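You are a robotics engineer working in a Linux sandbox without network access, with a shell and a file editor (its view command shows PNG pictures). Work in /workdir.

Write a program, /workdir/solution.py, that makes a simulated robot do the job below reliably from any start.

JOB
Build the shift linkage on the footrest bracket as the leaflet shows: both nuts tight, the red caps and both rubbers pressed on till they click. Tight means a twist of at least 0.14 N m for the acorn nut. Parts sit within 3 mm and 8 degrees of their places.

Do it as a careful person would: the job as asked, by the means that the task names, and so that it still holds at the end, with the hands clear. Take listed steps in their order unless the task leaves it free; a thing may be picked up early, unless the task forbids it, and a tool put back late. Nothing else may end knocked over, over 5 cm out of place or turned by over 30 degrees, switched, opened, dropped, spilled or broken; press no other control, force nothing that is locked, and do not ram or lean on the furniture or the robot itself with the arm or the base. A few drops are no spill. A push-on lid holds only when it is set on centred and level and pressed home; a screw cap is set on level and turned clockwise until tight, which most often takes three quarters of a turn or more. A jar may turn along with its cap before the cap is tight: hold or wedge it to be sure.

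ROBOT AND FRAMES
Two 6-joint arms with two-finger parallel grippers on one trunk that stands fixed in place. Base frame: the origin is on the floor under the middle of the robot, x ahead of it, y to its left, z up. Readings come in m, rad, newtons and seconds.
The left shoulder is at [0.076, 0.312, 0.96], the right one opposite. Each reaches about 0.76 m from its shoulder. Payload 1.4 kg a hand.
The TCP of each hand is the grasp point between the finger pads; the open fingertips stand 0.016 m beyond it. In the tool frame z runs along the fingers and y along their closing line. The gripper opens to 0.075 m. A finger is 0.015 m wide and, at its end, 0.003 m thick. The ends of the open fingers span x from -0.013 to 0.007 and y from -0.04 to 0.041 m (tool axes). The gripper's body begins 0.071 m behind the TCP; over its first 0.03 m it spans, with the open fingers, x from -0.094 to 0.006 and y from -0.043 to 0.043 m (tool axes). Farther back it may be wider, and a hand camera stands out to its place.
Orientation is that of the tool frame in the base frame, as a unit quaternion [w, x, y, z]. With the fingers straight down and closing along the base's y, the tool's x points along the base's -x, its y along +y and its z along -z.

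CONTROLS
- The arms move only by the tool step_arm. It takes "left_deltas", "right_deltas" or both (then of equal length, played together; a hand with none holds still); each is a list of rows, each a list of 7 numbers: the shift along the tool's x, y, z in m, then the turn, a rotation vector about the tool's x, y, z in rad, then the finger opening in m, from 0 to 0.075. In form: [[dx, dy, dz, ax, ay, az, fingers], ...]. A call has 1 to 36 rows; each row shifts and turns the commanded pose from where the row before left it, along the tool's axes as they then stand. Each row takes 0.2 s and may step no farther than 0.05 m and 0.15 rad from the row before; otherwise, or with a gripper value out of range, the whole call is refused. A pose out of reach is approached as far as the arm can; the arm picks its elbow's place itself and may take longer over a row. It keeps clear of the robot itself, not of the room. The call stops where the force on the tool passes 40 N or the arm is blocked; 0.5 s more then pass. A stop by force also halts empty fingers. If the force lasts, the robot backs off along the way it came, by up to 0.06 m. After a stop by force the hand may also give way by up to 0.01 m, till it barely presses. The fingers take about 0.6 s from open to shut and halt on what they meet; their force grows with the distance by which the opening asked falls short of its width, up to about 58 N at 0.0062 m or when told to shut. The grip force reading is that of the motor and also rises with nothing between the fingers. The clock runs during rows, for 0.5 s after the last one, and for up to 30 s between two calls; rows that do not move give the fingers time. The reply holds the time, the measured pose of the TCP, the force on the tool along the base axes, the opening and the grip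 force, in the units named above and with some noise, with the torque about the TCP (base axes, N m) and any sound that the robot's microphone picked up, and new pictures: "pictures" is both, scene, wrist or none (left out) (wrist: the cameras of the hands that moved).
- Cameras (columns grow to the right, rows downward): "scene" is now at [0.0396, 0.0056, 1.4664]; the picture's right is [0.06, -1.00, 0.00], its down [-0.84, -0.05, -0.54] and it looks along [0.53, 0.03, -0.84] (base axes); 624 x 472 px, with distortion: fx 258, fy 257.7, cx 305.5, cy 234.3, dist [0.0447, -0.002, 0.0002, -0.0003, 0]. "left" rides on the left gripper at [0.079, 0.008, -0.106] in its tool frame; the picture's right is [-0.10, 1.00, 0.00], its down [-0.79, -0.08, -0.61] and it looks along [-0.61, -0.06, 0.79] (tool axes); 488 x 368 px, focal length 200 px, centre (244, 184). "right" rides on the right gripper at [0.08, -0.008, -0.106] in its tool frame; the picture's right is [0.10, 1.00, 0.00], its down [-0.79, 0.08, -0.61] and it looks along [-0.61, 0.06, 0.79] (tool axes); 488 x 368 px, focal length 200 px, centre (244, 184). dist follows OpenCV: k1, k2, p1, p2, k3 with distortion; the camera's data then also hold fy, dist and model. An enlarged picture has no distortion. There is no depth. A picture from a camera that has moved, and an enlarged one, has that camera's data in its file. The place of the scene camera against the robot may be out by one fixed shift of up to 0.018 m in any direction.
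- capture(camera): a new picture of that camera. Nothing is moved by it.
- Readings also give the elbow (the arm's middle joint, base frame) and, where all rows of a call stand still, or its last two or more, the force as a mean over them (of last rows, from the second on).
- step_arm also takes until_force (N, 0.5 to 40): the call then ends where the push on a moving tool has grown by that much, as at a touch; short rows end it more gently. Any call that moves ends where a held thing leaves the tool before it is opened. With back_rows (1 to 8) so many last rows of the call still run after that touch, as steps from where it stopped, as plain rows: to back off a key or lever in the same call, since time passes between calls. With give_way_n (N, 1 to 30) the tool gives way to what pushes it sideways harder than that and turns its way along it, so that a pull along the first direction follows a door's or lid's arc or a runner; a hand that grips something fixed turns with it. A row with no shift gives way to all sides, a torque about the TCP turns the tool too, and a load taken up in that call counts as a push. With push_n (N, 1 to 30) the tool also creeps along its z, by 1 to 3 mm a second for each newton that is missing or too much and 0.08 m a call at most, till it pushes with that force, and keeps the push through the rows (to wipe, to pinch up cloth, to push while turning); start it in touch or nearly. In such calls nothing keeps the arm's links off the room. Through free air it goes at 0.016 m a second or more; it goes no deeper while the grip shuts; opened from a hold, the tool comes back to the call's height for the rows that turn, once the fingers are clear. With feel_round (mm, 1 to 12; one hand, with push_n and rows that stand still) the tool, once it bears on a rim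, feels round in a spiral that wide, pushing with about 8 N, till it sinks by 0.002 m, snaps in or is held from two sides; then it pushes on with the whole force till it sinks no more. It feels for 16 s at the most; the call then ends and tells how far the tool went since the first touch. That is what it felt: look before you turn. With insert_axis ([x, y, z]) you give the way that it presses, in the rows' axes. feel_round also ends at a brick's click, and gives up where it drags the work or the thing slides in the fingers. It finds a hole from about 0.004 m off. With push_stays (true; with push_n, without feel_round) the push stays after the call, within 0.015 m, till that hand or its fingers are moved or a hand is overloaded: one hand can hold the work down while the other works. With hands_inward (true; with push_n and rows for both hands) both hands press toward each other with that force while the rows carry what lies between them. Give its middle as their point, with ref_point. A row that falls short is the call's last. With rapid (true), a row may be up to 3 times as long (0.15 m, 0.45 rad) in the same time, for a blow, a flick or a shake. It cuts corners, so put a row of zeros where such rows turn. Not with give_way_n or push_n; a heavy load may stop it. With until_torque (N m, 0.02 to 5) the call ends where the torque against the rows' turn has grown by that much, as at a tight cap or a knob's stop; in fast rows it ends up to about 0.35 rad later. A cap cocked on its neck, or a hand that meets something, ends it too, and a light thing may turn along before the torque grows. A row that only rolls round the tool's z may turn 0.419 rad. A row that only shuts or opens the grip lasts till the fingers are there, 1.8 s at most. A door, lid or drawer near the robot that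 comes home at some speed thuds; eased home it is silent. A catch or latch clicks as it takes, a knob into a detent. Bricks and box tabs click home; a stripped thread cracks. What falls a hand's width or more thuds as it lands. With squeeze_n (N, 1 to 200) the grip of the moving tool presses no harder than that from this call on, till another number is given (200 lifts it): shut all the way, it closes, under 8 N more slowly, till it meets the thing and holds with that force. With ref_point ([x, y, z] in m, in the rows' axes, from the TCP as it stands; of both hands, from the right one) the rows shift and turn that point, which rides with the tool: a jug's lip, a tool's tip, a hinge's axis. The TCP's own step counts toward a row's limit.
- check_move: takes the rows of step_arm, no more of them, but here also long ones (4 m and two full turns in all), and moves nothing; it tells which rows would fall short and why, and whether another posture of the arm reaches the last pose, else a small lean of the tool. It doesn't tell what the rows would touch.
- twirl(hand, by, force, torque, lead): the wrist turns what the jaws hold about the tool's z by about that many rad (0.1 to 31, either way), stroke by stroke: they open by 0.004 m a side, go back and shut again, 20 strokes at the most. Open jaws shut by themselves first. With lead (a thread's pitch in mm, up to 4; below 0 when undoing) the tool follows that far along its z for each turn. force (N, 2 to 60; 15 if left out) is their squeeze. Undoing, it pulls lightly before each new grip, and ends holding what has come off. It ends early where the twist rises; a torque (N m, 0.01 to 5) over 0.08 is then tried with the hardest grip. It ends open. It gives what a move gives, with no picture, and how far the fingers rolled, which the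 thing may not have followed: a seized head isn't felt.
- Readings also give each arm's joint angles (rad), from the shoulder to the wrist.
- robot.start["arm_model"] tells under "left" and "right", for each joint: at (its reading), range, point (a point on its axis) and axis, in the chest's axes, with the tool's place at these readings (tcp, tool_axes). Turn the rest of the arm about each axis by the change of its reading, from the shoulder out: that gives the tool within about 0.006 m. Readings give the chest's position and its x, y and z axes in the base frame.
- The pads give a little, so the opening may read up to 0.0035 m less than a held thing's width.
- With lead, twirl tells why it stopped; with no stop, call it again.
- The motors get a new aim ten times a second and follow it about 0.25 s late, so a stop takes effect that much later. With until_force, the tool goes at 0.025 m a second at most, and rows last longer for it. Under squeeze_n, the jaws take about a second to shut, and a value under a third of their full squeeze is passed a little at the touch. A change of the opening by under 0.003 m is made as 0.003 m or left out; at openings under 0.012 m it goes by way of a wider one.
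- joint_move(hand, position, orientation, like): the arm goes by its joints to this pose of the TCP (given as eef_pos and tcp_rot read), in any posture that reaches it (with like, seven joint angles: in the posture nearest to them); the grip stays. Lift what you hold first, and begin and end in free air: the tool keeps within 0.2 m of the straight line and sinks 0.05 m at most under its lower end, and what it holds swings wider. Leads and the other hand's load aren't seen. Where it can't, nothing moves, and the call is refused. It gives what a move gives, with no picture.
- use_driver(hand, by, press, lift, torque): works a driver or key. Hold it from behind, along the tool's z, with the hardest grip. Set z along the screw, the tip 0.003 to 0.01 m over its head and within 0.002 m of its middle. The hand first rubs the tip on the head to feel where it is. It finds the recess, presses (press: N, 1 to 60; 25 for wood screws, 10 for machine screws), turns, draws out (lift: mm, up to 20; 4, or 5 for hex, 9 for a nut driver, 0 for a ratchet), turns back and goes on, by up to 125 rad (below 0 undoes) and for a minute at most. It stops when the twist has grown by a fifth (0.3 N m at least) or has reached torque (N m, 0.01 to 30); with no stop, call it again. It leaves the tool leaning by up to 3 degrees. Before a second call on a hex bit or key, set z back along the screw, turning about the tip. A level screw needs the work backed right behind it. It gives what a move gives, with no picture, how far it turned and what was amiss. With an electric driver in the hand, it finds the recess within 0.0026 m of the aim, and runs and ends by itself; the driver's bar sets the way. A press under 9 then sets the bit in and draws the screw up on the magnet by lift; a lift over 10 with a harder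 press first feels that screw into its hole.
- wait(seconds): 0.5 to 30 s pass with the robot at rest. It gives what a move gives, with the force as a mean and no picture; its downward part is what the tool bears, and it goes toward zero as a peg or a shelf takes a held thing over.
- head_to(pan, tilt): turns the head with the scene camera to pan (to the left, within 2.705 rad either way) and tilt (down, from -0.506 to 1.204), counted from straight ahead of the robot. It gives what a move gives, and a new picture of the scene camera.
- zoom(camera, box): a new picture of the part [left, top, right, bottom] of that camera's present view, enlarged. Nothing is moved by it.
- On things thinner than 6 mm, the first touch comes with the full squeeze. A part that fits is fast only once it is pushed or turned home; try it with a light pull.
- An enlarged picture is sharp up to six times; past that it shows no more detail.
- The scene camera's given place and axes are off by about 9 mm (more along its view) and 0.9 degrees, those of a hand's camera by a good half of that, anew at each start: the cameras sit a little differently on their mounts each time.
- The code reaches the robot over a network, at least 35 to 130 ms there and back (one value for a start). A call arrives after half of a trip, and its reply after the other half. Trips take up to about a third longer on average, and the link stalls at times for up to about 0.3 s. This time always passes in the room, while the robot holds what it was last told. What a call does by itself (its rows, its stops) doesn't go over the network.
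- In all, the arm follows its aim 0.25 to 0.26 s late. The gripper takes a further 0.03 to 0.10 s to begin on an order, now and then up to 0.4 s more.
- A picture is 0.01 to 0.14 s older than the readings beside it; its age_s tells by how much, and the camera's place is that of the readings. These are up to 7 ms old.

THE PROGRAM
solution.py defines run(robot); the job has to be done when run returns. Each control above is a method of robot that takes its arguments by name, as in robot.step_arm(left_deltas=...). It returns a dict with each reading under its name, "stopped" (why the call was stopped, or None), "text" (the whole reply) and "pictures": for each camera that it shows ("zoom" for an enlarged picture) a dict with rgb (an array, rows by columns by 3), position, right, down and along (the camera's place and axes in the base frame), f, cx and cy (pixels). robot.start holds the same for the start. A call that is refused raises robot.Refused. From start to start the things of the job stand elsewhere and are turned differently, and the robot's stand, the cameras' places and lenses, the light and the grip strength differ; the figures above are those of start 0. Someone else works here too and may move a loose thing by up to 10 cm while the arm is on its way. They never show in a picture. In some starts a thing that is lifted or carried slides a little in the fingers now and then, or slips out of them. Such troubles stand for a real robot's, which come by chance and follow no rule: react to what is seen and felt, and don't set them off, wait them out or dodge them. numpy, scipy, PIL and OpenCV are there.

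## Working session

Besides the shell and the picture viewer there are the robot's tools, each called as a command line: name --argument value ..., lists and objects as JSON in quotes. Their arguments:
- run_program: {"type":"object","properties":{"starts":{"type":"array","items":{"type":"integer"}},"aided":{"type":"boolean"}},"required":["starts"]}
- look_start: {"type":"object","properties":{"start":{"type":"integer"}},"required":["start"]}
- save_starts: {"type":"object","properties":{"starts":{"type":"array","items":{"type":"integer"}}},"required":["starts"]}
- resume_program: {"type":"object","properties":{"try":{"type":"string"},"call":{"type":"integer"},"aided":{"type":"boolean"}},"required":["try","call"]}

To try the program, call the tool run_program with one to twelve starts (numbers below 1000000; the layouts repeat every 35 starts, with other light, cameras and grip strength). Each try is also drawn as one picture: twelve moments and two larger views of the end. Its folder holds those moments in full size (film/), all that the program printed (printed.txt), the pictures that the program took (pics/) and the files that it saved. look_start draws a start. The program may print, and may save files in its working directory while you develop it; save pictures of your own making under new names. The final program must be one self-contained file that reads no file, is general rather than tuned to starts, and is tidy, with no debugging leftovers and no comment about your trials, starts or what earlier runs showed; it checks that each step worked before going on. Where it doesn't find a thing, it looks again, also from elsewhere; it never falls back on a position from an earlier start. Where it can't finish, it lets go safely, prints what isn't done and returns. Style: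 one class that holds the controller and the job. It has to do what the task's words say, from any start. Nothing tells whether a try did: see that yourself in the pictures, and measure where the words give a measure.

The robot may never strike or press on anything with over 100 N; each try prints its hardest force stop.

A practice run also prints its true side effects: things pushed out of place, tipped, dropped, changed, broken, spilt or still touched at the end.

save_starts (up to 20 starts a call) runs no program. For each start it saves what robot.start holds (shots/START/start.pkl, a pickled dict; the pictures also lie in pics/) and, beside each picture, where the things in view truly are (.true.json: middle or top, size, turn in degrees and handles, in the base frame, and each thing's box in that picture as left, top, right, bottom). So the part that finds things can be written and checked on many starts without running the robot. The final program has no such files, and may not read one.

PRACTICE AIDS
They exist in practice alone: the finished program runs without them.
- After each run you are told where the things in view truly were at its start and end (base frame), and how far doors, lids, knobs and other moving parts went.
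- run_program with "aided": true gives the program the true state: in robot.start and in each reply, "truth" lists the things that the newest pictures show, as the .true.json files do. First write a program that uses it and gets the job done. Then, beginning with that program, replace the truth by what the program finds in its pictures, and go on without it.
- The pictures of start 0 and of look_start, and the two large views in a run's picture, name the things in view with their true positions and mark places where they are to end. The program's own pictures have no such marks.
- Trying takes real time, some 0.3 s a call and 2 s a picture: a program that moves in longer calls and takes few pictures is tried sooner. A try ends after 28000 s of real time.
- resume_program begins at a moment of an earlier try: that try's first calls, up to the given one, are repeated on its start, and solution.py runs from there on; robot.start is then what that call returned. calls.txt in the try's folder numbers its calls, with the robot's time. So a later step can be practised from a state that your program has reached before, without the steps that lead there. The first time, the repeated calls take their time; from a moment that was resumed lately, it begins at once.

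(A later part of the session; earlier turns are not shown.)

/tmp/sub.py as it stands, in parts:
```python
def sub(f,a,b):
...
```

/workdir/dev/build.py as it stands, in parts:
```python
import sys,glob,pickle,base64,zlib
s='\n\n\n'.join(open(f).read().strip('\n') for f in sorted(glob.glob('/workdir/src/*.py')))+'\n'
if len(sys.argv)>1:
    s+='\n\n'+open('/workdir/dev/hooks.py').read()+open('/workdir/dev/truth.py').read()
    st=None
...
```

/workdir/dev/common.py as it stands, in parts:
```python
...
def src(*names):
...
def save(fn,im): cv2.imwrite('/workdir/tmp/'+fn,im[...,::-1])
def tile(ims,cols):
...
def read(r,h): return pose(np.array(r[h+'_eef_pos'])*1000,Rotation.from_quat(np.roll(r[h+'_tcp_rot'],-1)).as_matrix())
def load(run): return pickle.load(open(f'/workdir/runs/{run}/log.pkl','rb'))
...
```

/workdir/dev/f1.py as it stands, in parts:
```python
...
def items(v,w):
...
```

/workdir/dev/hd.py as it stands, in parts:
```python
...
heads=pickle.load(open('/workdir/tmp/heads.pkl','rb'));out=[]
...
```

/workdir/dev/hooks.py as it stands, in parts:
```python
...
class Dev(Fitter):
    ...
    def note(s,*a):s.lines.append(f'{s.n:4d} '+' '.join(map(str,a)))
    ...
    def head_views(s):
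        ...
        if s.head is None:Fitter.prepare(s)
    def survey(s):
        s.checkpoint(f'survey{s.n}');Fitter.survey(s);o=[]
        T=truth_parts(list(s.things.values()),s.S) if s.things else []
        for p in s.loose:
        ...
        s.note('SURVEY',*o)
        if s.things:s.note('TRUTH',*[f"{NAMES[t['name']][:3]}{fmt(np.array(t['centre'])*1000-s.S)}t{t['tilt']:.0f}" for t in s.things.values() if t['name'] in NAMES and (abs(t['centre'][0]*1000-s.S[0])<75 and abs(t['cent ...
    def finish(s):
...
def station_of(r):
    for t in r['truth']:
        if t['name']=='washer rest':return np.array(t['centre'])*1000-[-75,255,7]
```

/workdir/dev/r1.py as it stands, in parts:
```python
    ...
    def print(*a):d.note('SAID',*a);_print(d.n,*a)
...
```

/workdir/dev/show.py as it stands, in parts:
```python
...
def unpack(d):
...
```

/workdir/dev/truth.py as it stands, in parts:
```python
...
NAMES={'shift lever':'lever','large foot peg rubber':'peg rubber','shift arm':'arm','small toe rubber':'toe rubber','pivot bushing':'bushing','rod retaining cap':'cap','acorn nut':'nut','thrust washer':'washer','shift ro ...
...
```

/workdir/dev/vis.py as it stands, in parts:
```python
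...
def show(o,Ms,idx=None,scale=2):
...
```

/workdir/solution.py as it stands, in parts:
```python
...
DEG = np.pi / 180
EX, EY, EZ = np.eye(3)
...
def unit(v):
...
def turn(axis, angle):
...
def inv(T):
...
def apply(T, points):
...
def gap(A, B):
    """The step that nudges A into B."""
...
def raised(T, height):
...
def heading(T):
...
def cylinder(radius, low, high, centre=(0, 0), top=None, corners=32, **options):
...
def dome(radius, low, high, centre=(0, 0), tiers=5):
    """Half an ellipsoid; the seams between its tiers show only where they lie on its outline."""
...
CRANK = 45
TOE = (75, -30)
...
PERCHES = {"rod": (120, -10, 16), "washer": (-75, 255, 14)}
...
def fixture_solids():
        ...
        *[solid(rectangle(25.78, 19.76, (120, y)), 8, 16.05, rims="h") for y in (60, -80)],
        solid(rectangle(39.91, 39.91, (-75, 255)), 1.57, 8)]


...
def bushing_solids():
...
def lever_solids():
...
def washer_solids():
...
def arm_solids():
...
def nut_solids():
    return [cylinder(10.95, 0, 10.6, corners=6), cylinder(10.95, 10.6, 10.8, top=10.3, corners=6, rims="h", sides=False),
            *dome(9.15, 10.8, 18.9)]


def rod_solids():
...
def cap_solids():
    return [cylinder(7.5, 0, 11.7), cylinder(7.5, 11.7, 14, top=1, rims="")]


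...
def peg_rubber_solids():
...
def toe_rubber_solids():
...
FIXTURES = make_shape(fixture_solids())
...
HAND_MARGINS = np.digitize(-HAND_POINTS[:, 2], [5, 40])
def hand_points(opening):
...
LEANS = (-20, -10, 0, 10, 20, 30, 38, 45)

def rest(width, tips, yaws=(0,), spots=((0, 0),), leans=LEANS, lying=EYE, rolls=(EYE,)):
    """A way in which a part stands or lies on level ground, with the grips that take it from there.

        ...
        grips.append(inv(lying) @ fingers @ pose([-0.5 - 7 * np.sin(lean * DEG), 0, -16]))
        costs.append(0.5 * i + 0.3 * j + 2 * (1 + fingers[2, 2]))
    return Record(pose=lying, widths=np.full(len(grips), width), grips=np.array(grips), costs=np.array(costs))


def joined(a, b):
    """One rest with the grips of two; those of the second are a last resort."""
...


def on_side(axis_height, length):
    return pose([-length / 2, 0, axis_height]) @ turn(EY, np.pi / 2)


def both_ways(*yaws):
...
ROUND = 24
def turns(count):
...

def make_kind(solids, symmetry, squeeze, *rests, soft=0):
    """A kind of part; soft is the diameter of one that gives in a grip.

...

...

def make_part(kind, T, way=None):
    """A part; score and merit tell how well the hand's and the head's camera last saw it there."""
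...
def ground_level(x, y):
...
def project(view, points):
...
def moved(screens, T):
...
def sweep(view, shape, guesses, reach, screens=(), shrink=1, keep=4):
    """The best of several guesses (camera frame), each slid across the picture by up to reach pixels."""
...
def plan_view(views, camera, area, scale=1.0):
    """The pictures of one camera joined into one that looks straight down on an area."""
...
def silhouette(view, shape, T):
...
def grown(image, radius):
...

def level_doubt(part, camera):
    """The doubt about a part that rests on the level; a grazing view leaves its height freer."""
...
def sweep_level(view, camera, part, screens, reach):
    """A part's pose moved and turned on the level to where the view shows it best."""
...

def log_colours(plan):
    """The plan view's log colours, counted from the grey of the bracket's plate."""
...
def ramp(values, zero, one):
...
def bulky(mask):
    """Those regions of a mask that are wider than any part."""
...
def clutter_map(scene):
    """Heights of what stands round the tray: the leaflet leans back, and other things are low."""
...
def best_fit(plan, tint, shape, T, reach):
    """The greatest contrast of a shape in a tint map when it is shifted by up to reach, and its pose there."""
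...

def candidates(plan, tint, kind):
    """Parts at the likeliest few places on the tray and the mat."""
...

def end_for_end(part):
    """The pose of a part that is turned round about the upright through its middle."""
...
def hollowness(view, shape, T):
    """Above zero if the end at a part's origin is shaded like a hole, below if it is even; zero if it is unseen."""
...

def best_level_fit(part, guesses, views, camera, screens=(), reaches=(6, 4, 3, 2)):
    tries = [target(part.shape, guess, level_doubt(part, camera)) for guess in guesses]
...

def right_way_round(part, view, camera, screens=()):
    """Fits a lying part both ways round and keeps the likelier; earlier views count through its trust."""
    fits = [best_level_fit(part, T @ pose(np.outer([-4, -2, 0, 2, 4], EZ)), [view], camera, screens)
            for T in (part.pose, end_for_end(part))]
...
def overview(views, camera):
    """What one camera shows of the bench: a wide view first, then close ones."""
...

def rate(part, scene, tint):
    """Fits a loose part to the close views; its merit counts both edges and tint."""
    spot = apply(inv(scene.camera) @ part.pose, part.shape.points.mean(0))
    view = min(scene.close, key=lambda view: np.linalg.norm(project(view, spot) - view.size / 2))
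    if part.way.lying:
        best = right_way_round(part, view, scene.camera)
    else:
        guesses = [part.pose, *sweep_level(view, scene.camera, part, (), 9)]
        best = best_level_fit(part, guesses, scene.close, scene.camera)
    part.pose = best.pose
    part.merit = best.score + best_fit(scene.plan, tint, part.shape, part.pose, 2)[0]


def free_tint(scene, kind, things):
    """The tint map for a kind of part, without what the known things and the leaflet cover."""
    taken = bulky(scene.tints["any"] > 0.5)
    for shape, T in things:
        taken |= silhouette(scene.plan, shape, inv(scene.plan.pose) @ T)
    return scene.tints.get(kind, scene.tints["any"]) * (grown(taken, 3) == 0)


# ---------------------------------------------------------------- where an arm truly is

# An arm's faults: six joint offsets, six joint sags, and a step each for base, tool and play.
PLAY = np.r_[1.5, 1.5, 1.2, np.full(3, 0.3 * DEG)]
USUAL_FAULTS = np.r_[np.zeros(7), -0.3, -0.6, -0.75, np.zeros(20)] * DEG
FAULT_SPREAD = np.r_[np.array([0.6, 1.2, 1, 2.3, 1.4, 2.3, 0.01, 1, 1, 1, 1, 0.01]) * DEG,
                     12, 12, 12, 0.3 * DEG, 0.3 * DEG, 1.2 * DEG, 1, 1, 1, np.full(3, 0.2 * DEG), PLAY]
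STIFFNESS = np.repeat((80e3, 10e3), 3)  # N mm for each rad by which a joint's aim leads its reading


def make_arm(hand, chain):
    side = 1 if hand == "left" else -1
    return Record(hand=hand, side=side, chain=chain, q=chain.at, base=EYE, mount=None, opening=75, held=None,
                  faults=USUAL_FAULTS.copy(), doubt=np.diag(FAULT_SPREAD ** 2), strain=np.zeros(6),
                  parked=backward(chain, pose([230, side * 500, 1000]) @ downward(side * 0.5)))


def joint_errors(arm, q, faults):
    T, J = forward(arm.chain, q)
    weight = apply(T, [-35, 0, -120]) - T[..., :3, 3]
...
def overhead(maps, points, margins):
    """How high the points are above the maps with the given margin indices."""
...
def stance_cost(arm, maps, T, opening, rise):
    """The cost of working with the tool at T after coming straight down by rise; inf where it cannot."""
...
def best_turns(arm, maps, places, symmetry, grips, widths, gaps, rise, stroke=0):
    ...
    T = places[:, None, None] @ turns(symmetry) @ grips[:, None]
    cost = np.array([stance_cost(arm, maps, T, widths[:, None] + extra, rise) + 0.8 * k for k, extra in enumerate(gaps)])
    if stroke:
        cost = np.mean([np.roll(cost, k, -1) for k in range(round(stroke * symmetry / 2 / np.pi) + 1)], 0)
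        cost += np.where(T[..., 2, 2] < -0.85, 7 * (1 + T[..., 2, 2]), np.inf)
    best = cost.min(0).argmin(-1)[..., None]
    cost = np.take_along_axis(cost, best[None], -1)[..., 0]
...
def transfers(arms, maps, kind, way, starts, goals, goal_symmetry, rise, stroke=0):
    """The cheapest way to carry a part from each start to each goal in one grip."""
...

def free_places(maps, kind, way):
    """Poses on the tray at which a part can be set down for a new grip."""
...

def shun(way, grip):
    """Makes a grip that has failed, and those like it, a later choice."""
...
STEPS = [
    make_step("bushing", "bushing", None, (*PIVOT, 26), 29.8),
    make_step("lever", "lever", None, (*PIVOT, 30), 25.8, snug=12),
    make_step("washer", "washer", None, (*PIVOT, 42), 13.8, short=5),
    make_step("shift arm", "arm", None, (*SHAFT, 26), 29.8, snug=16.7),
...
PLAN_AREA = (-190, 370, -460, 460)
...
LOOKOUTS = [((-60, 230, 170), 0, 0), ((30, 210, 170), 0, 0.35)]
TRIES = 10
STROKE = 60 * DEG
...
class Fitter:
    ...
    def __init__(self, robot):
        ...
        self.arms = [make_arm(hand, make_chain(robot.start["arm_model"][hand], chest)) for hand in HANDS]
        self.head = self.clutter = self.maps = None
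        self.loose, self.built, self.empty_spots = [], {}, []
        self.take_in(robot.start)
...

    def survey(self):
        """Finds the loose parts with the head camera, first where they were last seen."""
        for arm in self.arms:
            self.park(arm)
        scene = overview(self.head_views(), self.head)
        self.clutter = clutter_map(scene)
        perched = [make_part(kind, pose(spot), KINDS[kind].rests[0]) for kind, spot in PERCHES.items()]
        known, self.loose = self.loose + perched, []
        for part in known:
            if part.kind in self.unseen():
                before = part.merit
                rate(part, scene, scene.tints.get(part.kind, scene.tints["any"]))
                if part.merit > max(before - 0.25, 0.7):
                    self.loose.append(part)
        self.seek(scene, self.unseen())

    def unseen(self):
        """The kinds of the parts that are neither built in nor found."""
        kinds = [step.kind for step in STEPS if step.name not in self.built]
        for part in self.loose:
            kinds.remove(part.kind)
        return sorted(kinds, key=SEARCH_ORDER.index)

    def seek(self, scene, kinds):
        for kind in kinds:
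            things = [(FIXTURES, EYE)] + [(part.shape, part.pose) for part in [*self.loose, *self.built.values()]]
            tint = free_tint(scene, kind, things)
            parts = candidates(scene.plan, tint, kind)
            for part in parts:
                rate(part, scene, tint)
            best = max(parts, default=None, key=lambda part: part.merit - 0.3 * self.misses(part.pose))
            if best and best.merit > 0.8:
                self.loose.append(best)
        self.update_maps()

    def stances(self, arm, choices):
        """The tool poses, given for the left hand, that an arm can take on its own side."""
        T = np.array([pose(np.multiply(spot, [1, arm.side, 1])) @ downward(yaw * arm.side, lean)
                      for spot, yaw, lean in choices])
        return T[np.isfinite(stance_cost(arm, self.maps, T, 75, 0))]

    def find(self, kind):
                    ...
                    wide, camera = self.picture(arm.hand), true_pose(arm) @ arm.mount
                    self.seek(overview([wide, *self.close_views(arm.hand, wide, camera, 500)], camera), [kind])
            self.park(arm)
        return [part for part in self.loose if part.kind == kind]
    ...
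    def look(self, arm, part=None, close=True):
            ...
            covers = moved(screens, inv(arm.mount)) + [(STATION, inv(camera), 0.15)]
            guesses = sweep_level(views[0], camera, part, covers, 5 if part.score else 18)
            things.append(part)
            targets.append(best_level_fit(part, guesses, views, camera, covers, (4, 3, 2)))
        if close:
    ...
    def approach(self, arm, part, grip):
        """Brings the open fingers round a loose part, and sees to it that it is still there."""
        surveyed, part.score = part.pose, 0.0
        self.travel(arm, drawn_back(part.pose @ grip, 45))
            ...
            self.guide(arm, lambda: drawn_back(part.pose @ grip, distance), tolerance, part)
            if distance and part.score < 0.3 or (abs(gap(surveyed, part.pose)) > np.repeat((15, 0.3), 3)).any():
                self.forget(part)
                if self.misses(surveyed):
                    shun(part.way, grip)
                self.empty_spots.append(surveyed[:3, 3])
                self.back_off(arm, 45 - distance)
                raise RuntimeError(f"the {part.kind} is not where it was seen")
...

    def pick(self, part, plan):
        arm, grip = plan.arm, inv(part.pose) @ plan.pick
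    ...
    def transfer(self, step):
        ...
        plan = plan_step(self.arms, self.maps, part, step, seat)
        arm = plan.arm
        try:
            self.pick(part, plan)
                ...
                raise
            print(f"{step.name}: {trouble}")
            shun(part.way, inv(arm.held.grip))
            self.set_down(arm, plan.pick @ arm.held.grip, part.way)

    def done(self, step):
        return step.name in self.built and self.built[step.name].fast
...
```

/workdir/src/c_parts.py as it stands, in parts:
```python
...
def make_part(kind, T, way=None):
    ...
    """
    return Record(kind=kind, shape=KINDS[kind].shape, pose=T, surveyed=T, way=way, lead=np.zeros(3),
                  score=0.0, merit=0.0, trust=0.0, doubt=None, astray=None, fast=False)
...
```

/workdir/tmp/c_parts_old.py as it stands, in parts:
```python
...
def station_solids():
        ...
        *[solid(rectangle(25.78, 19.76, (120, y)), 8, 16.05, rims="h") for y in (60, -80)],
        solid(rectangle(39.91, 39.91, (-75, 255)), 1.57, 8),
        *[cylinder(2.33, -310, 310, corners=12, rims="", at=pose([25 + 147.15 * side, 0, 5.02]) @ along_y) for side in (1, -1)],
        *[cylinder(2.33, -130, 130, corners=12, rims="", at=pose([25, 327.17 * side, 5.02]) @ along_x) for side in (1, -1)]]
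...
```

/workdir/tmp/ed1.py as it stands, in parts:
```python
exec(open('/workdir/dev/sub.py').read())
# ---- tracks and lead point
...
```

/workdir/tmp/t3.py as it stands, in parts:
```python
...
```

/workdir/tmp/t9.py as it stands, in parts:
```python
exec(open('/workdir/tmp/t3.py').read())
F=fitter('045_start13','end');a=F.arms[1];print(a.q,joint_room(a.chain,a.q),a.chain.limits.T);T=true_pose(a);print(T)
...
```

View /workdir/tmp/a.png

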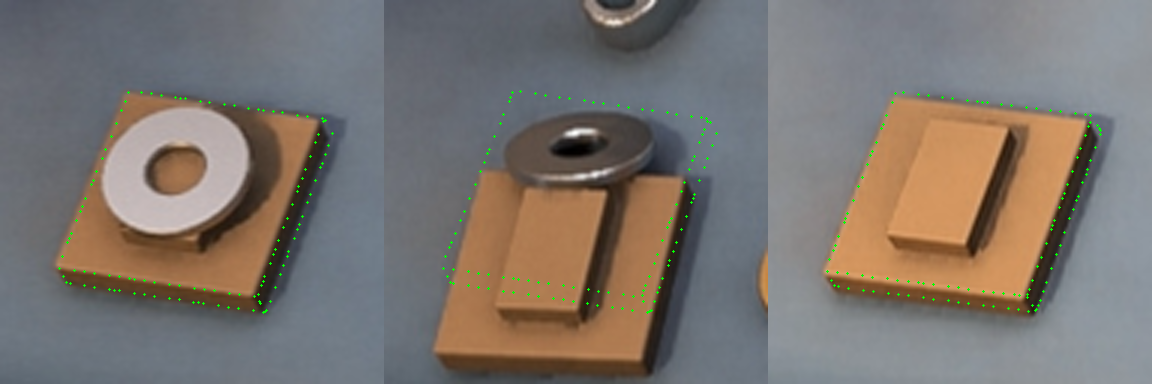

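```bash
cd /workdir && for d in runs/04[125]*; do [ -f $d/log.txt ] && awk -v r=$(basename $d) '/PICK washer/{sub(/.*cost/,"");p=$0;f=1} f&&/squeeze_n/{match($0,/w [0-9.]+/);print r,p,substr($0,RSTART,RLENGTH);f=0}' $d/log.txt | sed -E 's/place z.*open/open/; s/from \[[^]]*\]//'; done; python3 - <<'EOF'
exec(open('/workdir/dev/show.py').read().split("if __name__")[0])
h=pickle.load(open('/workdir/runs/045_start14/heads.pkl','rb'))[-1];V=[unpack(v) for v in h['views']][1:]
best=[]
for L in np.arange(22,32,1.):
  for W in np.arange(11,17,1.):
    t=target(make_shape([solid(rectangle(L,W,(0,0)),8,14,rims='h')]),pose([-75,255,0]),spread((2,2,.01),.001));match(V,h['head'],spread(0,0),EYE,[t],(),(4,2,2));best.append((round(t.score,2),L,W,t.pose[:2,3].round(1).tolist()))
print(sorted(best)[::-1][:5])
EOF
```

```text
041_start0  0.51 direct  z [0.0 -0.0 -10.0] x [-10.0 -0.0 -0.0] open 42.6 w 27.0
041_start2  0.5 direct  z [-0.0 -0.0 -10.0] x [-10.0 0.0 0.0] open 42.6 w 27.1
041_start3  0.5 direct  z [-0.0 -0.0 -10.0] x [-10.0 -0.0 0.0] open 42.6 w 27.0
042_start10  0.5 direct  z [-0.0 -0.0 -10.0] x [-10.0 0.0 0.0] open 42.6 w 27.0
042_start11  0.5 direct  z [0.0 -0.0 -10.0] x [-10.0 -0.0 -0.0] open 42.6 w 27.0
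042_start2  0.0 direct  z [-0.0 -0.0 -10.0] x [-10.0 0.0 0.0] open 42.6 w 27.1
042_start4  0.17 direct  z [1.7 -0.0 -9.8] x [-9.8 -0.0 -1.7] open 42.6 w 38.8
042_start4  0.53 direct  z [-1.7 -0.0 -9.8] x [-9.8 0.0 1.7] open 42.6 w 26.9
042_start5  0.53 direct  z [-1.7 -0.0 -9.8] x [-9.8 0.0 1.7] open 42.6 w 27.0
042_start6  0.03 direct  z [-1.5 -0.9 -9.8] x [-8.5 -4.9 1.7] open 42.6 w 26.7
042_start8  0.0 direct  z [-0.0 -0.0 -10.0] x [-10.0 -0.0 0.0] open 42.6 w 27.0
042_start9  0.02 direct  z [0.0 -0.0 -10.0] x [-10.0 0.0 -0.0] open 42.6 w 27.0
045_start13  0.5 direct  z [-0.0 -0.0 -10.0] x [-10.0 0.0 0.0] open 42.6 w 27.0
045_start14  0.0 direct  z [-0.0 -0.0 -10.0] x [-10.0 0.0 0.0] open 42.6 w 27.0
045_start4  0.01 direct  z [-0.0 -0.0 -10.0] x [-10.0 0.0 0.0] open 42.6 w 38.8
045_start4  0.12 direct  z [3.4 -0.0 -9.4] x [-9.4 -0.0 -3.4] open 42.6 w 26.9
045_start6  0.13 direct  z [-1.5 -0.9 -9.8] x [-8.5 -4.9 1.7] open 42.6 w 26.9
045_start8  0.01 direct  z [-0.0 -0.0 -10.0] x [-10.0 0.0 0.0] open 42.6 w 27.0
045_start9  0.06 direct  z [-1.7 -0.0 -9.8] x [-9.8 0.0 1.7] open 42.6 w 27.0
[(np.float32(0.88), np.float64(26.0), np.float64(16.0), [-76.0, 255.3]), (np.float32(0.82), np.float64(30.0), np.float64(16.0), [-74.2, 255.3]), (np.float32(0.82), np.float64(29.0), np.float64(16.0), [-74.1, 255.3]), (np.float32(0.82), np.float64(25.0), np.float64(16.0), [-75.8, 255.3]), (np.float32(0.77), np.float64(27.0), np.float64(16.0), [-75.4, 255.3])]
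```

```bash
cd /workdir && cat > tmp/ed2.py <<'EOF'
exec(open('/workdir/dev/sub.py').read())
def between(f,a,b,new):
    f=__import__('glob').glob('/workdir/src/'+f+'*')[0];s=open(f).read();i=s.index(a);j=s.index(b,i) if b else len(s);open(f,'w').write(s[:i]+new+s[j:])
sub('c_', '''        solid(rectangle(39.91, 39.91, (-75, 255)), 1.57, 8)]''', '''        solid(rectangle(39.91, 39.91, (-75, 255)), 1.57, 8),
        solid(rectangle(28, 16, (-75, 255)), 8, 14, rims="", sides=False)]''')
sub('c_', '''            *dome(9.15, 10.8, 18.9)]''', '''            *dome(9.15, 10.8, 18.9), cylinder(5.2, 0, 10, rims="l", bore=True)]''')
sub('c_', '''cylinder(7.5, 11.7, 14, top=1, rims="")]''', '''cylinder(7.5, 11.7, 14, top=1, rims=""), cylinder(3.2, 0, 9, rims="l", bore=True)]''')
between('c_', 'def make_kind(', 'def make_part(', '''def make_way(T, symmetry, fallen=False):
    """How a part rests: turned tells whether its heading matters, lying whether its ends can be mixed up."""
    lying = abs(T[2, 2]) < 0.5 and not fallen
    return Record(pose=T, fallen=fallen, lying=lying, turned=symmetry < ROUND or lying or fallen)


def with_grips(way, rests, shape):
    """Gives a way those grips of some rests in which the open hand does not touch the part."""
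    grips, widths, costs = (np.concatenate([vars(each)[name] for each in rests]) for name in ("grips", "widths", "costs"))
    points = apply(grips, hand_points(widths + 10))
    free = np.all([(points @ s.faces.T - s.offsets > 2).any(-1)
                   | (np.linalg.norm(points - s.middle, axis=-1) > s.radius + 2) for s in shape.solids], (0, 2))
    way.grips, way.widths, way.costs = grips[free], widths[free], costs[free]
    return way


def make_kind(solids, symmetry, squeeze, *ways, soft=0, tumbles=(), handles=()):
    """A kind of part, with a list of rests for each way in which it comes.

    soft is the diameter of one that gives in a grip. tumbles are the tilts and spins, in degrees, at which
    it may lie after a fall, and handles the middles and diameters of round places to take it by then.
    """
    shape = make_shape(solids)
    middle = pose(-shape.points.mean(0))
    fallen = [turn(EY, tilt * DEG) @ turn(EZ, spin * DEG) @ middle for tilt, spin in tumbles]
    return Record(shape=shape, symmetry=symmetry, squeeze=squeeze, soft=soft, handles=handles,
                  ways=[with_grips(make_way(rests[0].pose, symmetry), rests, shape) for rests in ways],
                  tumbles=[make_way(on_ground(shape, T), symmetry, True) for T in fallen])


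def on_ground(shape, T):
    return raised(T, -apply(T, shape.points)[:, 2].min())


def fallen_way(kind, T):
    """The way of a part that lies askew at T, with grips across its handles besides the usual ones."""
    way = make_way(turn(EZ, -np.arctan2(T[1, 2], T[0, 2])) @ pose(R=T[:3, :3]), kind.symmetry, True)
    rests = [kind.ways[0]]
    for middle, width in kind.handles:
        x, y, z = apply(way.pose, middle)
        rests.append(rest(width, [z - 5.5, z - 3], both_ways(0), [(x, y)], lying=way.pose))
    return with_grips(way, rests, kind.shape)


ROD_ROLLS = pose([0, 0, 4]) @ turn(EY, np.arange(-40, 41, 10) * DEG) @ pose([0, 0, -4])
KINDS = {
    "bushing": make_kind(bushing_solids(), ROUND, 30, [rest(17.6, [8.5, 10.5, 6.5])],
                         tumbles=[(25, 0), (55, 0), (113, 0), (180, 0)], handles=[((0, 0, 10), 17.6), ((0, 0, 2), 27.7)]),
    "lever": make_kind(lever_solids(), 1, 45, [rest(35.7, [2.5, 5], both_ways(-40, -25, -10, 5, 20))],
                       tumbles=[(0, 0), (90, 104), (90, -61), (139, -87)],
                       handles=[((0, 0, 6), 35.7), ((*TOE, 30), 9.8), ((-CRANK, 0, 21), 5.9)]),
    "washer": make_kind(washer_solids(), ROUND, 25, [rest(27.6, [-1, 0.5], leans=(-10, 0, 10, 20))],
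                        tumbles=[(20, 0), (40, 0), (65, 0)], handles=[((0, 0, 1.5), 27.6)]),
    "arm": make_kind(arm_solids(), 1, 45, [rest(31.7, [5, 9], both_ways(-40, -20, 0, 20, 40))],
                     tumbles=[(0, 0), (90, 101), (90, -101), (166, 0)], handles=[((0, 0, 9), 31.7), ((-CRANK, 0, 25), 5.7)]),
    "nut": make_kind(nut_solids(), 6, 30, [rest(19, [3.5, 6])],
                     tumbles=[(35, 0), (90, 30), (140, 0)], handles=[((0, 0, 6), 21)]),
    "rod": make_kind(rod_solids(), 2, 45, [rest(6.2, [-2, 0.5], [-90], [(0, 0), (0, 18), (0, -18), (0, 34), (0, -34)],
                                                leans=(-10, 0, 10, 20, 30), rolls=ROD_ROLLS)],
                     tumbles=[(0, 0), (35, 0)]),
    "cap": make_kind(cap_solids(), ROUND, 12, [rest(14.9, [4, 6, 7.5])],
                     tumbles=[(40, 0), (90, 0), (170, 0)], handles=[((0, 0, 6.5), 14.9)]),
    "peg rubber": make_kind(peg_rubber_solids(), ROUND, 20,
                            [rest(33, [4, 9, 12], both_ways(0), [(12, 0), (24, 0), (0, 0)], (-30, *LEANS), on_side(16.3, 87))],
                            [rest(33, [58])], soft=33.9),
    "toe rubber": make_kind(toe_rubber_solids(), ROUND, 15,
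                            [rest(21, [2, 5], both_ways(0), [(3, 0), (9, 0)], (-30, *LEANS), on_side(10.5, 43)),
                             rest(43, [2, 6, 9], both_ways(90), lying=on_side(10.5, 43), cost=1.5)],
                            [rest(21, [22])], soft=22),
}


''')
between('c_', 'def joined(', 'def on_side(', '')
sub('c_', 'lying=EYE, rolls=(EYE,)):', 'lying=EYE, rolls=(EYE,), cost=0):')
sub('c_', '''    """A way in which a part stands or lies on level ground, with the grips that take it from there.''', '''    """Grips that take a part from where it stands or lies on level ground.''')
sub('c_', 'costs.append(0.5 * i', 'costs.append(cost + 0.5 * i')
sub('c_', 'way=way, lead=np.zeros(3),', 'way=way, lead=np.zeros(3), sight=EZ,')
import glob
for f in glob.glob('/workdir/src/[e-i]_*.py')+['/workdir/dev/hooks.py','/workdir/dev/truth.py','/workdir/dev/drop.py','/workdir/tmp/t3.py']:
    s=open(f).read();open(f,'w').write(s.replace('.rests','.ways'))
# ---------------- finding
between('e_', 'def level_doubt(', 'def log_colours(', '''def rest_doubt(part, camera):
    """The doubt about a loose part. On the level, a grazing view leaves its height freer; a fallen one
    is known least along the line of sight on which it was found.
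    """
    if part.way.fallen:
        return spread(1.5, 0.1) + np.pad(np.outer(part.sight, part.sight) * 5 ** 2, (0, 3))
    slope = max(unit(camera[:3, 3] - part.pose[:3, 3])[2], 0.2)
    return spread((4, 4, 0.3 / slope), (0.001, 0.001, 0.1 if part.way.turned else 0.001))


def middle_of(part):
    return apply(part.pose, part.shape.points.mean(0))


def sweep_part(view, camera, part, screens, reach, yaws=(-0.2, -0.1, 0, 0.1, 0.2)):
    """Poses of a loose part, moved and turned about the upright to where the view shows it best."""
    middle, eye, found = middle_of(part), camera[:3, 3], []
    guesses = pose(middle) @ turn(EZ, np.array(yaws if part.way.turned else [0])) @ pose(-middle) @ part.pose
    pixels = reach * view.f / np.linalg.norm(middle - eye)
    for T in sweep(view, part.shape, inv(camera) @ guesses, pixels, screens, keep=2 + len(yaws) // 10):
        motion = camera @ T @ inv(part.pose)
        ray = apply(motion, middle) - eye
        weighted = np.linalg.solve(rest_doubt(part, camera)[:3, :3], ray)
        spot = eye + ray * (weighted @ (middle - eye)) / (weighted @ ray)
        found.append(pose(spot) @ turn(EZ, heading(motion) * part.way.turned) @ pose(-middle) @ part.pose)
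    return found


def fits_of(part, guesses, views, camera, screens=(), reaches=(6, 4, 3, 2)):
    tries = [target(part.shape, guess, rest_doubt(part, camera)) for guess in guesses]
    for attempt in tries:
        match(views, camera, spread(0, 0), EYE, [attempt], screens, reaches)
    return tries


def best_of(fits):
    return max(fits, key=lambda fit: fit.score)


def follow_part(view, camera, part, screens):
    """A loose part's fit in a hand's view; of fits that look alike, the one nearest to where it was surveyed."""
    def merit(fit):
        step = gap(part.surveyed, fit.pose)
        return fit.score - 0.012 * np.linalg.norm(step[:3]) - 0.4 * np.linalg.norm(step[3:])

    guesses = [part.surveyed, *sweep_part(view, camera, part, screens, 5 if part.score else 18)]
    return max(fits_of(part, guesses, [view], camera, screens, (4, 3, 2)), key=merit)


''')
between('e_', 'def candidates(', 'def end_for_end(', '''def candidates(plan, tint, kind, ways, count):
    """Parts at the likeliest few places on the tray and the mat."""
    shape, found = KINDS[kind].shape, []
    for way in ways:
        radius = np.linalg.norm(apply(way.pose, shape.points)[:, :2], axis=1).max()
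        span = np.pi if way.lying else 2 * np.pi / (1 if way.fallen else KINDS[kind].symmetry)
        for x, y, yaw in product((-65, 155), (-330, -110, 110, 330), np.arange(0, span, min(6 / radius, 0.35))):
            found.append((*best_fit(plan, tint, shape, pose([x, y, -1]) @ turn(EZ, yaw) @ way.pose, 112), way))
    parts = []
    for contrast, T, way in sorted(found, key=lambda item: -item[0]):
        spot = apply(T, shape.points.mean(0))
        near = sum(np.linalg.norm(middle_of(part) - spot) < 25 for part in parts)
        if len(parts) < count and near < count / 3 and contrast > 0.2:
            T = raised(T, ground_level(*spot[:2]) + 1)
            parts.append(make_part(kind, best_fit(plan, tint, shape, T, 8)[1], way))
    return parts


''')
between('e_', 'def best_level_fit(', 'def right_way_round(', '')
sub('e_', '''    fits = [best_level_fit(part, T @ pose(np.outer([-4, -2, 0, 2, 4], EZ)), [view], camera, screens)''',
 '''    fits = [best_of(fits_of(part, T @ pose(np.outer([-4, -2, 0, 2, 4], EZ)), [view], camera, screens))''')
between('e_', 'def rate(', None, '''def rate(part, scene, tint):
    """Fits a loose part to the close views; its merit counts both edges and tint."""
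    spot = apply(inv(scene.camera), middle_of(part))
    view = min(scene.close, key=lambda view: np.linalg.norm(project(view, spot) - view.size / 2))
    part.sight = unit(scene.camera[:3, 3] - middle_of(part))
    if part.way.lying:
        best = right_way_round(part, view, scene.camera)
    else:
        options = {"yaws": np.r_[-0.1, 0.1, np.arange(0, 6.2, 0.26)]} if part.way.fallen else {}
        guesses = [part.pose, *sweep_part(view, scene.camera, part, (), 9, **options)]
        best = best_of(fits_of(part, guesses, scene.close, scene.camera))
    part.pose = best.pose
    part.merit = best.score + best_fit(scene.plan, tint, part.shape, part.pose, 2)[0]
    if part.way.fallen:
        askew = np.ptp(part.shape.points, axis=0).max() * min(np.arccos(part.pose[2, 2]), 1)
        part.merit -= 0.1 if askew > 7 else 1
        if part.kind in ("cap", "nut"):
            part.merit += hollowness(view, part.shape, inv(scene.camera) @ part.pose)


def grounded(part, maps):
    """A part's pose, slid along its line of sight till it rests on what stands there."""
    poses = pose(np.outer(np.arange(90, -30, -0.5), part.sight)) @ part.pose
    ground = cv2.erode(maps[0], np.ones((9, 9)))[None]
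    return poses[np.argmax(overhead(ground, apply(poses, part.shape.points[::2]), 0).min(1) <= 0)]


def changes(plan, earlier):
    """How much each spot of a plan view differs from an earlier one."""
    difference = np.log(plan.tones / earlier.tones)
    difference -= np.median(difference, (0, 1))
    return ramp(np.linalg.norm(difference, axis=2), 0.06, 0.2)


def free_tint(scene, kind, parts, changed):
    """The tint map for a kind of part, without the known parts, the leaflet and the unchanged fixtures."""
    def cover(shape, T):
        return grown(silhouette(scene.plan, shape, inv(scene.plan.pose) @ T), 3)

    taken = grown(bulky(scene.tints["any"] > 0.5) & (changed < 0.5), 3)
    for part in parts:
        taken |= cover(part.shape, part.pose)
    tint = scene.tints.get(kind, np.maximum(scene.tints["any"], 0.7 * changed))
    return tint * np.where(cover(FIXTURES, EYE), changed, 1) * (taken == 0)
''')
# ---------------- planning
between('g_', 'def free_places(', 'def shun(', '''def free_places(maps, kind, T, count):
    """Poses on the tray at which a part can be set down for a new grip, at so many turns of heading."""
    spots = [[x, y, 0] for x, y in product((-85, -20, 50), (-270, -200, -80, 0, 80, 190, 260))]
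    places = (pose(spots)[:, None] @ turns(count) @ T).reshape(-1, 4, 4)
    points = apply(places, kind.shape.points[::8]) * [1, 1, 0]
    return places[(overhead(maps, points, 2) >= 0).all(1)]


def plans_to_seat(arms, maps, part, step, seat):
    """Transfers to the seat, or else to a place from where a new grip gets there."""
    kind, start, goal = KINDS[part.kind], part.pose[None], raised(seat, step.short)[None]
    needs = step.turns, step.rise, STROKE if part.kind == "nut" else 0
    plans = [Record(**vars(plan), way=None, total=plan.cost)
             for plan in transfers(arms, maps, kind, part.way, start, goal, *needs).values()]
    for way in () if plans and plans[0].cost < 3 else kind.ways:
        places = free_places(maps, kind, way.pose, 18 if way.turned else 1)
        onward = transfers(arms, maps, kind, way, places, goal, *needs)
        if onward:
            places, costs = places[[i for i, _ in onward]], [plan.cost for plan in onward.values()]
            for (_, j), plan in transfers(arms, maps, kind, part.way, start, places, kind.symmetry, 30).items():
                plans.append(Record(**vars(plan), way=way, total=plan.cost + costs[j] + 1.5))
    return plans


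def plans_to_right(arms, maps, part):
    """Transfers that leave a fallen part on the tray as nearly upright as one grip can."""
    kind, tilt, goals, costs = KINDS[part.kind], np.arccos(part.way.pose[2, 2]), [], []
    for left, lift in product(np.arange(0, max(tilt - 0.6, 0.1), 15 * DEG), (0, 4)):
        T = turn(EY, left - tilt) @ part.way.pose @ pose(-kind.shape.points.mean(0))
        places = free_places(maps, kind, raised(on_ground(kind.shape, T), lift), 12)
        distances = np.linalg.norm(places[:, :2, 3] - part.pose[:2, 3], axis=1)
        for k in np.argsort(distances)[:48]:
            goals.append(places[k])
            costs.append(5 * left + 0.3 * lift + distances[k] / 300)
    plans = transfers(arms, maps, kind, part.way, part.pose[None], np.array(goals), 1, 30) if goals else {}
    return [Record(**vars(plan), way=kind.ways[0], total=plan.cost + costs[j]) for (_, j), plan in plans.items()]


def plan_step(arms, maps, part, step, seat):
    plans = plans_to_right(arms, maps, part) if part.way.fallen else plans_to_seat(arms, maps, part, step, seat)
    return min(plans, key=lambda plan: plan.total, default=None)


''')
sub('g_', '''    cost = np.array([stance_cost(arm, maps, T, widths[:, None] + extra, rise) + 0.8 * k for k, extra in enumerate(gaps)])
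''', '''    cost = np.array([stance_cost(arm, maps, T, widths[:, None] + extra, rise) + 0.8 * k for k, extra in enumerate(gaps)])
    if len(gaps) > 1:
        tips = apply(T, hand_points(widths[:, None])[..., HAND_MARGINS == 0, :])
        cost[:, (overhead(maps, tips, 0) < 0).any(-1)] = np.inf
''')
# ---------------- controller
sub('i_', '''        self.head = self.clutter = self.maps = None
        self.loose, self.built, self.empty_spots = [], {}, []''', '''        self.head = self.clutter = self.maps = self.first_plan = None
        self.loose, self.built, self.empty_spots, self.troubled = [], {}, [], set()''')
between('i_', '    def survey(', '    def stances(', '''    def survey(self):
        """Finds the loose parts with the head camera, first where they were last seen."""
        for arm in self.arms:
            self.park(arm)
        scene = overview(self.head_views(), self.head)
        self.clutter, self.first_plan = clutter_map(scene), self.first_plan or scene.plan
        if "lever" in self.built:
            self.find_lever(scene)
        perched = [make_part(kind, pose(spot), KINDS[kind].ways[0]) for kind, spot in PERCHES.items()]
        known, self.loose, rivals = self.loose + perched, [], []
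        for part in known:
            if part.kind in self.unseen() and not part.way.fallen:
                before = part.merit
                rate(part, scene, scene.tints.get(part.kind, scene.tints["any"]))
                if part.merit > max(before - 0.25, 0.7):
                    (rivals if part.kind in self.troubled and KINDS[part.kind].tumbles else self.loose).append(part)
        for kind in self.unseen():
            self.seek(scene, kind, rivals, changes(scene.plan, self.first_plan))
        self.update_maps()

    def find_lever(self, scene):
        """Finds how far the lever has swung on its pivot."""
        lever, back = self.built["lever"], inv(scene.camera)
        screens = moved([(FIXTURES, EYE, 0.15)] + [(p.shape, p.pose, 0.15) for p in self.built.values() if p is not lever], back)
        swept = sweep(nearest_view(scene, lever), lever.shape, back @ lever.pose @ turns(120), 2, screens, keep=3)
        fits = [target(lever.shape, lever.pose @ turn(EZ, heading(inv(back @ lever.pose) @ T)), SWIVEL_DOUBT) for T in swept]
        for fit in fits:
            match(scene.close, scene.camera, spread(0, 0), EYE, [fit], screens, (4, 3, 2))
        if best_of(fits).score > 0.4:
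            lever.pose = best_of(fits).pose

    def unseen(self):
        """The kinds of the parts that are neither built in nor found."""
        kinds = [step.kind for step in STEPS if step.name not in self.built]
        for part in self.loose:
            kinds.remove(part.kind)
        return sorted(kinds, key=SEARCH_ORDER.index)

    def seek(self, scene, kind, rivals, changed):
        """Adds the likeliest part of a kind. After trouble with that kind, it may lie anyhow and on anything."""
        troubled = kind in self.troubled
        tint = free_tint(scene, kind, [*self.loose, *self.built.values()], changed * troubled)
        parts = candidates(scene.plan, tint, kind, KINDS[kind].ways, 9)
        for way in KINDS[kind].tumbles if troubled else ():
            parts += candidates(scene.plan, tint, kind, [way], 3)
        for part in parts:
            rate(part, scene, tint)
        rivals = [part for part in rivals if part.kind == kind
                  and all(np.linalg.norm(middle_of(part) - middle_of(other)) > 12 for other in self.loose)]
        best = max(rivals + parts, default=None, key=lambda part: part.merit - 0.3 * self.misses(part.pose))
        if best and best.merit > (0.7 if troubled else 0.8):
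            if troubled and best not in rivals:
                self.update_maps()
                best.pose = grounded(best, self.maps)
            if best.way.fallen:
                best.way = fallen_way(KINDS[kind], best.pose)
            self.loose.append(best)

''')
sub('i_', 'if troubled and best not in rivals:', 'if troubled and any(best is part for part in parts):')
sub('e_', '''def rate(part, scene, tint):
    """Fits a loose part to the close views; its merit counts both edges and tint."""
    spot = apply(inv(scene.camera), middle_of(part))
    view = min(scene.close, key=lambda view: np.linalg.norm(project(view, spot) - view.size / 2))
''', '''def nearest_view(scene, part):
    spot = apply(inv(scene.camera), middle_of(part))
    return min(scene.close, key=lambda view: np.linalg.norm(project(view, spot) - view.size / 2))


def rate(part, scene, tint):
    """Fits a loose part to the close views; its merit counts both edges and tint."""
    view = nearest_view(scene, part)
''')
sub('i_', '''                    self.seek(overview([wide, *self.close_views(arm.hand, wide, camera, 500)], camera), [kind])
''', '''                    scene = overview([wide, *self.close_views(arm.hand, wide, camera, 500)], camera)
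                    self.seek(scene, kind, [], np.zeros_like(scene.tints["any"]))
                    self.update_maps()
''')
sub('i_', '''            guesses = sweep_level(views[0], camera, part, covers, 5 if part.score else 18)
            things.append(part)
            targets.append(best_level_fit(part, guesses, views, camera, covers, (4, 3, 2)))''', '''            things.append(part)
            targets.append(follow_part(views[0], camera, part, covers))''')
sub('i_', 'surveyed, part.score = part.pose, 0.0', 'part.surveyed, part.score = part.pose, 0.0')
sub('i_', 'abs(gap(surveyed, part.pose))', 'abs(gap(part.surveyed, part.pose))')
sub('i_', '''                self.forget(part)
                if self.misses(surveyed):
                    shun(part.way, grip)
                self.empty_spots.append(surveyed[:3, 3])
''', '''                if self.misses(part.surveyed):
                    shun(part.way, grip)
                self.give_up(part, part.surveyed)
''')
sub('i_', '''    def pick(self, part, plan):''', '''    def give_up(self, part, T):
        """Forgets a part that could not be taken at T, so that it is searched for afresh."""
        self.forget(part)
        self.empty_spots.append(T[:3, 3])

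    def pick(self, part, plan):''')
sub('i_', '''        arm = plan.arm
        try:''', '''        if not plan:
            self.give_up(part, part.pose)
            raise RuntimeError(f"no grip brings the {part.kind} to its place")
        arm = plan.arm
        try:''')
sub('i_', '''            print(f"{step.name}: {trouble}")
            shun(''', '''            self.report(step, trouble)
            shun(''')
sub('i_', '''                print(f"{step.name}: {trouble}")
            if self.done(step):''', '''                self.report(step, trouble)
            if self.done(step):''')
sub('i_', '''    def done(self, step):''', '''    def report(self, step, trouble):
        print(f"{step.name}: {trouble}")
        self.troubled.add(step.kind)

    def done(self, step):''')
sub('h_', 'TRIES = 10', 'TRIES = 14')
sub('/workdir/dev/hooks.py', "        if t['name']=='washer rest':return np.array(t['centre'])*1000-[-75,255,7]", "        if t['name']=='washer rest':return np.array(t['centre'])*1000-[-75,255,7]\n    for t in r['truth']:\n        if t['name']=='shift rod':return np.array(t['centre'])*1000-[120,-10,20]")
sub('/workdir/dev/hooks.py', "if s.things else []", "if s.things and s.S is not None else []")
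sub('/workdir/dev/hooks.py', "        if s.things:s.note('TRUTH'", "        if s.things and s.S is not None:s.note('TRUTH'")
EOF
python3 tmp/ed2.py && python3 dev/build.py && python3 -c "
import time;t=time.time();exec(open('solution.py').read());print(time.time()-t,{k:[len(w.grips) for w in K.ways] for k,K in KINDS.items()})"
cat > dev/ff.py <<'EOF'
# ff.py k runs: survey with every kind in trouble on the last head views
exec(open('/workdir/dev/show.py').read().split("if __name__")[0]);src('e_find','f_arm','g_plan','h_steps','i_ctrl')
exec(open('/workdir/dev/truth.py').read().split('def from_truth')[0])
def setup(h,first):
    F=Fitter.__new__(Fitter);F.head=h['head'];F.empty_spots=[];F.built={n:make_part(k,T) for n,(k,T) in h['built'].items()};F.loose=[];F.arms=[]
    F.first_plan=plan_view([unpack(v) for v in first['views']],first['head'],PLAN_AREA);F.head_views=lambda:[unpack(v) for v in h['views']];return F
if __name__=='__main__':
  for r in sys.argv[2:][int(sys.argv[1])::2]:
    r,_,k=r.partition(':');H=pickle.load(open(f'/workdir/runs/{r}/heads.pkl','rb'));h=H[int(k or -1)];F=setup(h,H[0]);F.troubled=set(KINDS);t0=time.time()
    R=[];_rate=rate
    def rate(p,*a):_rate(p,*a);R.append((p.kind,p.merit,p.way.fallen,middle_of(p),np.arccos(p.pose[2,2])/DEG))
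    F.survey();rate=_rate;o=[]
    for p in F.loose:
        c=apply(p.pose,(p.shape.points.max(0)+p.shape.points.min(0))/2)
        t=min([t for t in h['things'] if NAMES.get(t['name'])==p.kind],key=lambda t:np.linalg.norm(np.array(t['centre'])*1000-h['S']-c));e=c-np.array(t['centre'])*1000+h['S']
        tilt=np.arccos(np.clip(p.pose[2,2],-1,1))/DEG;other=max([(m,a) for k,m,f,x,a in R if k==p.kind and abs(a-tilt)>20 and np.linalg.norm(x-middle_of(p))<30],default=(0,0))
        o.append(f"{p.kind[:3]} {p.merit:.2f} t{tilt:.0f}/{t['tilt']} vs {other[0]:.2f} t{other[1]:.0f}"+(f' e{e.round().astype(int).tolist()}' if np.linalg.norm(e)>2.5 else ''))
    print(r,f'{time.time()-t0:.0f}s',F.unseen(),'|'.join(x for x in o if x[:3] not in('peg','toe')),flush=True)
EOF
export OMP_NUM_THREADS=1; R="043_start7 043_start10 043_start12 045_start12 042_start9 045_start14:0"; python3 dev/ff.py 0 $R & python3 dev/ff.py 1 $R; wait
```

```text
0.9032666683197021 {'bushing': [24], 'lever': [150], 'washer': [8], 'arm': [142], 'nut': [16], 'rod': [450], 'cap': [24], 'peg rubber': [162, 8], 'toe rubber': [120, 8]}
043_start7 32s [] cap 1.88 t179/180 vs 1.79 t0|cap 1.60 t90/90 vs 1.50 t44 e[-1, -1, 3]|bus 1.57 t49/50 vs 1.26 t114|lev 1.11 t0/0 vs 0.00 t0 e[-122, -671, 50]|arm 1.21 t91/90 vs 0.00 t0|rod 1.23 t37/35 vs 0.98 t13 e[-2, -1, 4]|was 1.21 t0/0 vs 0.86 t41|nut 1.43 t0/0 vs 1.21 t142|nut 1.21 t93/90 vs 1.16 t0
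043_start10 36s [] cap 1.68 t93/88 vs 1.59 t37 e[-3, -1, 0]|cap 1.65 t89/88 vs 1.56 t39|bus 1.80 t0/0 vs 1.37 t176|lev 1.28 t0/0 vs 0.00 t0|arm 0.94 t90/90 vs 0.85 t0 e[12, -10, 1]|rod 1.15 t7/31 vs 1.05 t37 e[-13, -2, 14]|was 1.11 t34/33 vs 0.89 t0 e[303, -62, -3]|nut 1.52 t0/0 vs 1.29 t27|nut 1.37 t91/90 vs 1.12 t0
043_start12 33s [] cap 1.81 t0/0 vs 1.57 t83|cap 1.73 t89/88 vs 1.69 t0|bus 1.71 t0/0 vs 1.38 t177|lev 1.23 t0/0 vs 0.00 t0|arm 0.91 t98/90 vs 0.00 t0 e[-3, -201, 43]|rod 1.17 t0/180 vs 1.07 t33 e[-13, -2, 16]|was 1.25 t69/39 vs 0.00 t0 e[-75, -133, 12]|nut 1.40 t0/0 vs 1.20 t31|nut 1.31 t143/90 vs 1.19 t0 e[2, 1, 0]
045_start12 34s [] cap 1.81 t0/0 vs 1.55 t62|cap 1.68 t0/0 vs 1.47 t33 e[-9, -4, 12]|lev 0.99 t0/90 vs 0.00 t0 e[-114, -586, 61]|arm 1.44 t0/0 vs 1.31 t178|rod 1.05 t0/0 vs 0.00 t0|was 1.19 t66/0 vs 0.00 t0 e[-54, -140, 6]|nut 1.56 t0/0 vs 1.34 t144|nut 1.45 t0/0 vs 1.37 t139
042_start9 22s [] cap 1.87 t0/0 vs 1.62 t85|cap 1.60 t44/0 vs 1.48 t0 e[0, 0, 3]|arm 0.96 t165/90 vs 0.00 t0 e[-52, -235, 44]|rod 1.06 t0/0 vs 0.00 t0|nut 1.50 t139/0 vs 1.47 t0|nut 1.39 t140/0 vs 1.37 t0
045_start14 35s [] cap 1.83 t0/0 vs 1.63 t89|cap 1.79 t0/0 vs 1.56 t56|bus 1.61 t0/0 vs 1.24 t176|lev 1.57 t0/0 vs 0.51 t89|arm 1.52 t0/0 vs 1.17 t168|rod 1.10 t0/0 vs 0.00 t0|was 1.46 t66/0 vs 0.00 t0 e[-56, -46, 3]|nut 1.57 t0/0 vs 1.50 t140|nut 1.49 t0/0 vs 1.36 t142
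```

```bash
cd /workdir && cat > tmp/ed3.py <<'EOF'
exec(open('/workdir/tmp/ed2.py').read().split("sub('c_'")[0])
between('e_', 'def changes(', None, '''def novelty(scene, first):
    """How much each spot has changed since the first scene, other than by a part being taken from there."""
    difference = np.log(scene.plan.tones / first.plan.tones)
    difference -= np.median(difference, (0, 1))
    bared = grown(first.tints["any"], 2) * (1 - scene.tints["any"]) * (1 - cover(scene, FIXTURES, EYE))
    return ramp(np.linalg.norm(difference, axis=2), 0.06, 0.2) * (1 - bared)


def cover(scene, shape, T):
    return grown(silhouette(scene.plan, shape, inv(scene.plan.pose) @ T), 3)


def free_tint(scene, kind, parts, new):
    """The tint map for a kind of part, without the known parts, the leaflet and the fixtures, but with what is new."""
    taken = grown(bulky(scene.tints["any"] > 0.5), 3) | cover(scene, FIXTURES, EYE)
    tint = np.where(taken, new, 1) * scene.tints.get(kind, np.maximum(scene.tints["any"], 0.7 * new))
    for part in parts:
        tint *= 1 - cover(scene, part.shape, part.pose)
    return tint.astype(np.float32)
''')
sub('c_','tumbles=[(35, 0), (90, 30), (140, 0)]','tumbles=[(90, 30)]')
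sub('c_','tumbles=[(40, 0), (90, 0), (170, 0)]','tumbles=[(90, 0), (170, 0)]')
sub('e_','''        part.merit -= 0.1 if askew > 7 else 1''','''        strayed = abs(np.arccos(part.pose[2, 2]) - np.arccos(part.way.pose[2, 2])) > 0.45
        part.merit -= 1 if strayed or askew < 7 else 0.05''')
sub('i_','self.first_plan = None','self.first_scene = None')
sub('i_','self.clutter, self.first_plan = clutter_map(scene), self.first_plan or scene.plan','self.clutter, self.first_scene = clutter_map(scene), self.first_scene or scene')
sub('i_','changes(scene.plan, self.first_plan)','novelty(scene, self.first_scene)')
sub('i_','def seek(self, scene, kind, rivals, changed):','def seek(self, scene, kind, rivals, new):')
sub('i_','''changed * troubled)
        parts = candidates(scene.plan, tint, kind, KINDS[kind].ways, 9)
        for way in KINDS[kind].tumbles if troubled else ():
            parts += candidates(scene.plan, tint, kind, [way], 3)
        for part in parts:
            rate(part, scene, tint)
''','''new * troubled)
        parts = candidates(scene.plan, tint, kind, KINDS[kind].ways, 9)
        for way in KINDS[kind].tumbles if troubled else ():
            parts += candidates(scene.plan, tint * grown(cv2.medianBlur(new, 5), 12), kind, [way], 3)
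        for part in parts:
            rate(part, scene, tint)
''')
sub('/workdir/dev/ff.py',"F.first_plan=plan_view([unpack(v) for v in first['views']],first['head'],PLAN_AREA)","F.first_scene=overview([unpack(v) for v in first['views']],first['head'])")
EOF
python3 tmp/ed3.py; cat > tmp/t8.py <<'EOF'
__name__='x';exec(open('/workdir/dev/ff.py').read());ims=[]
for r in ['043_start7','043_start12','045_start12','042_start9']:
    H=pickle.load(open(f'/workdir/runs/{r}/heads.pkl','rb'));h=H[-1];F=setup(h,H[0]);sc=overview(F.head_views(),F.head);new=novelty(sc,F.first_scene)
    t=free_tint(sc,'lever',list(F.built.values()),new)
    ims+=[np.hstack([(sc.plan.tones**2/256).clip(0,255)[:,:400],np.dstack([new,t,t])[:,:400]*255]).astype(np.uint8)]
save('a.png',cv2.resize(tile(ims,4),None,fx=.55,fy=.55,interpolation=cv2.INTER_AREA))
EOF
python3 tmp/t8.py
```

```text
(no output)
```

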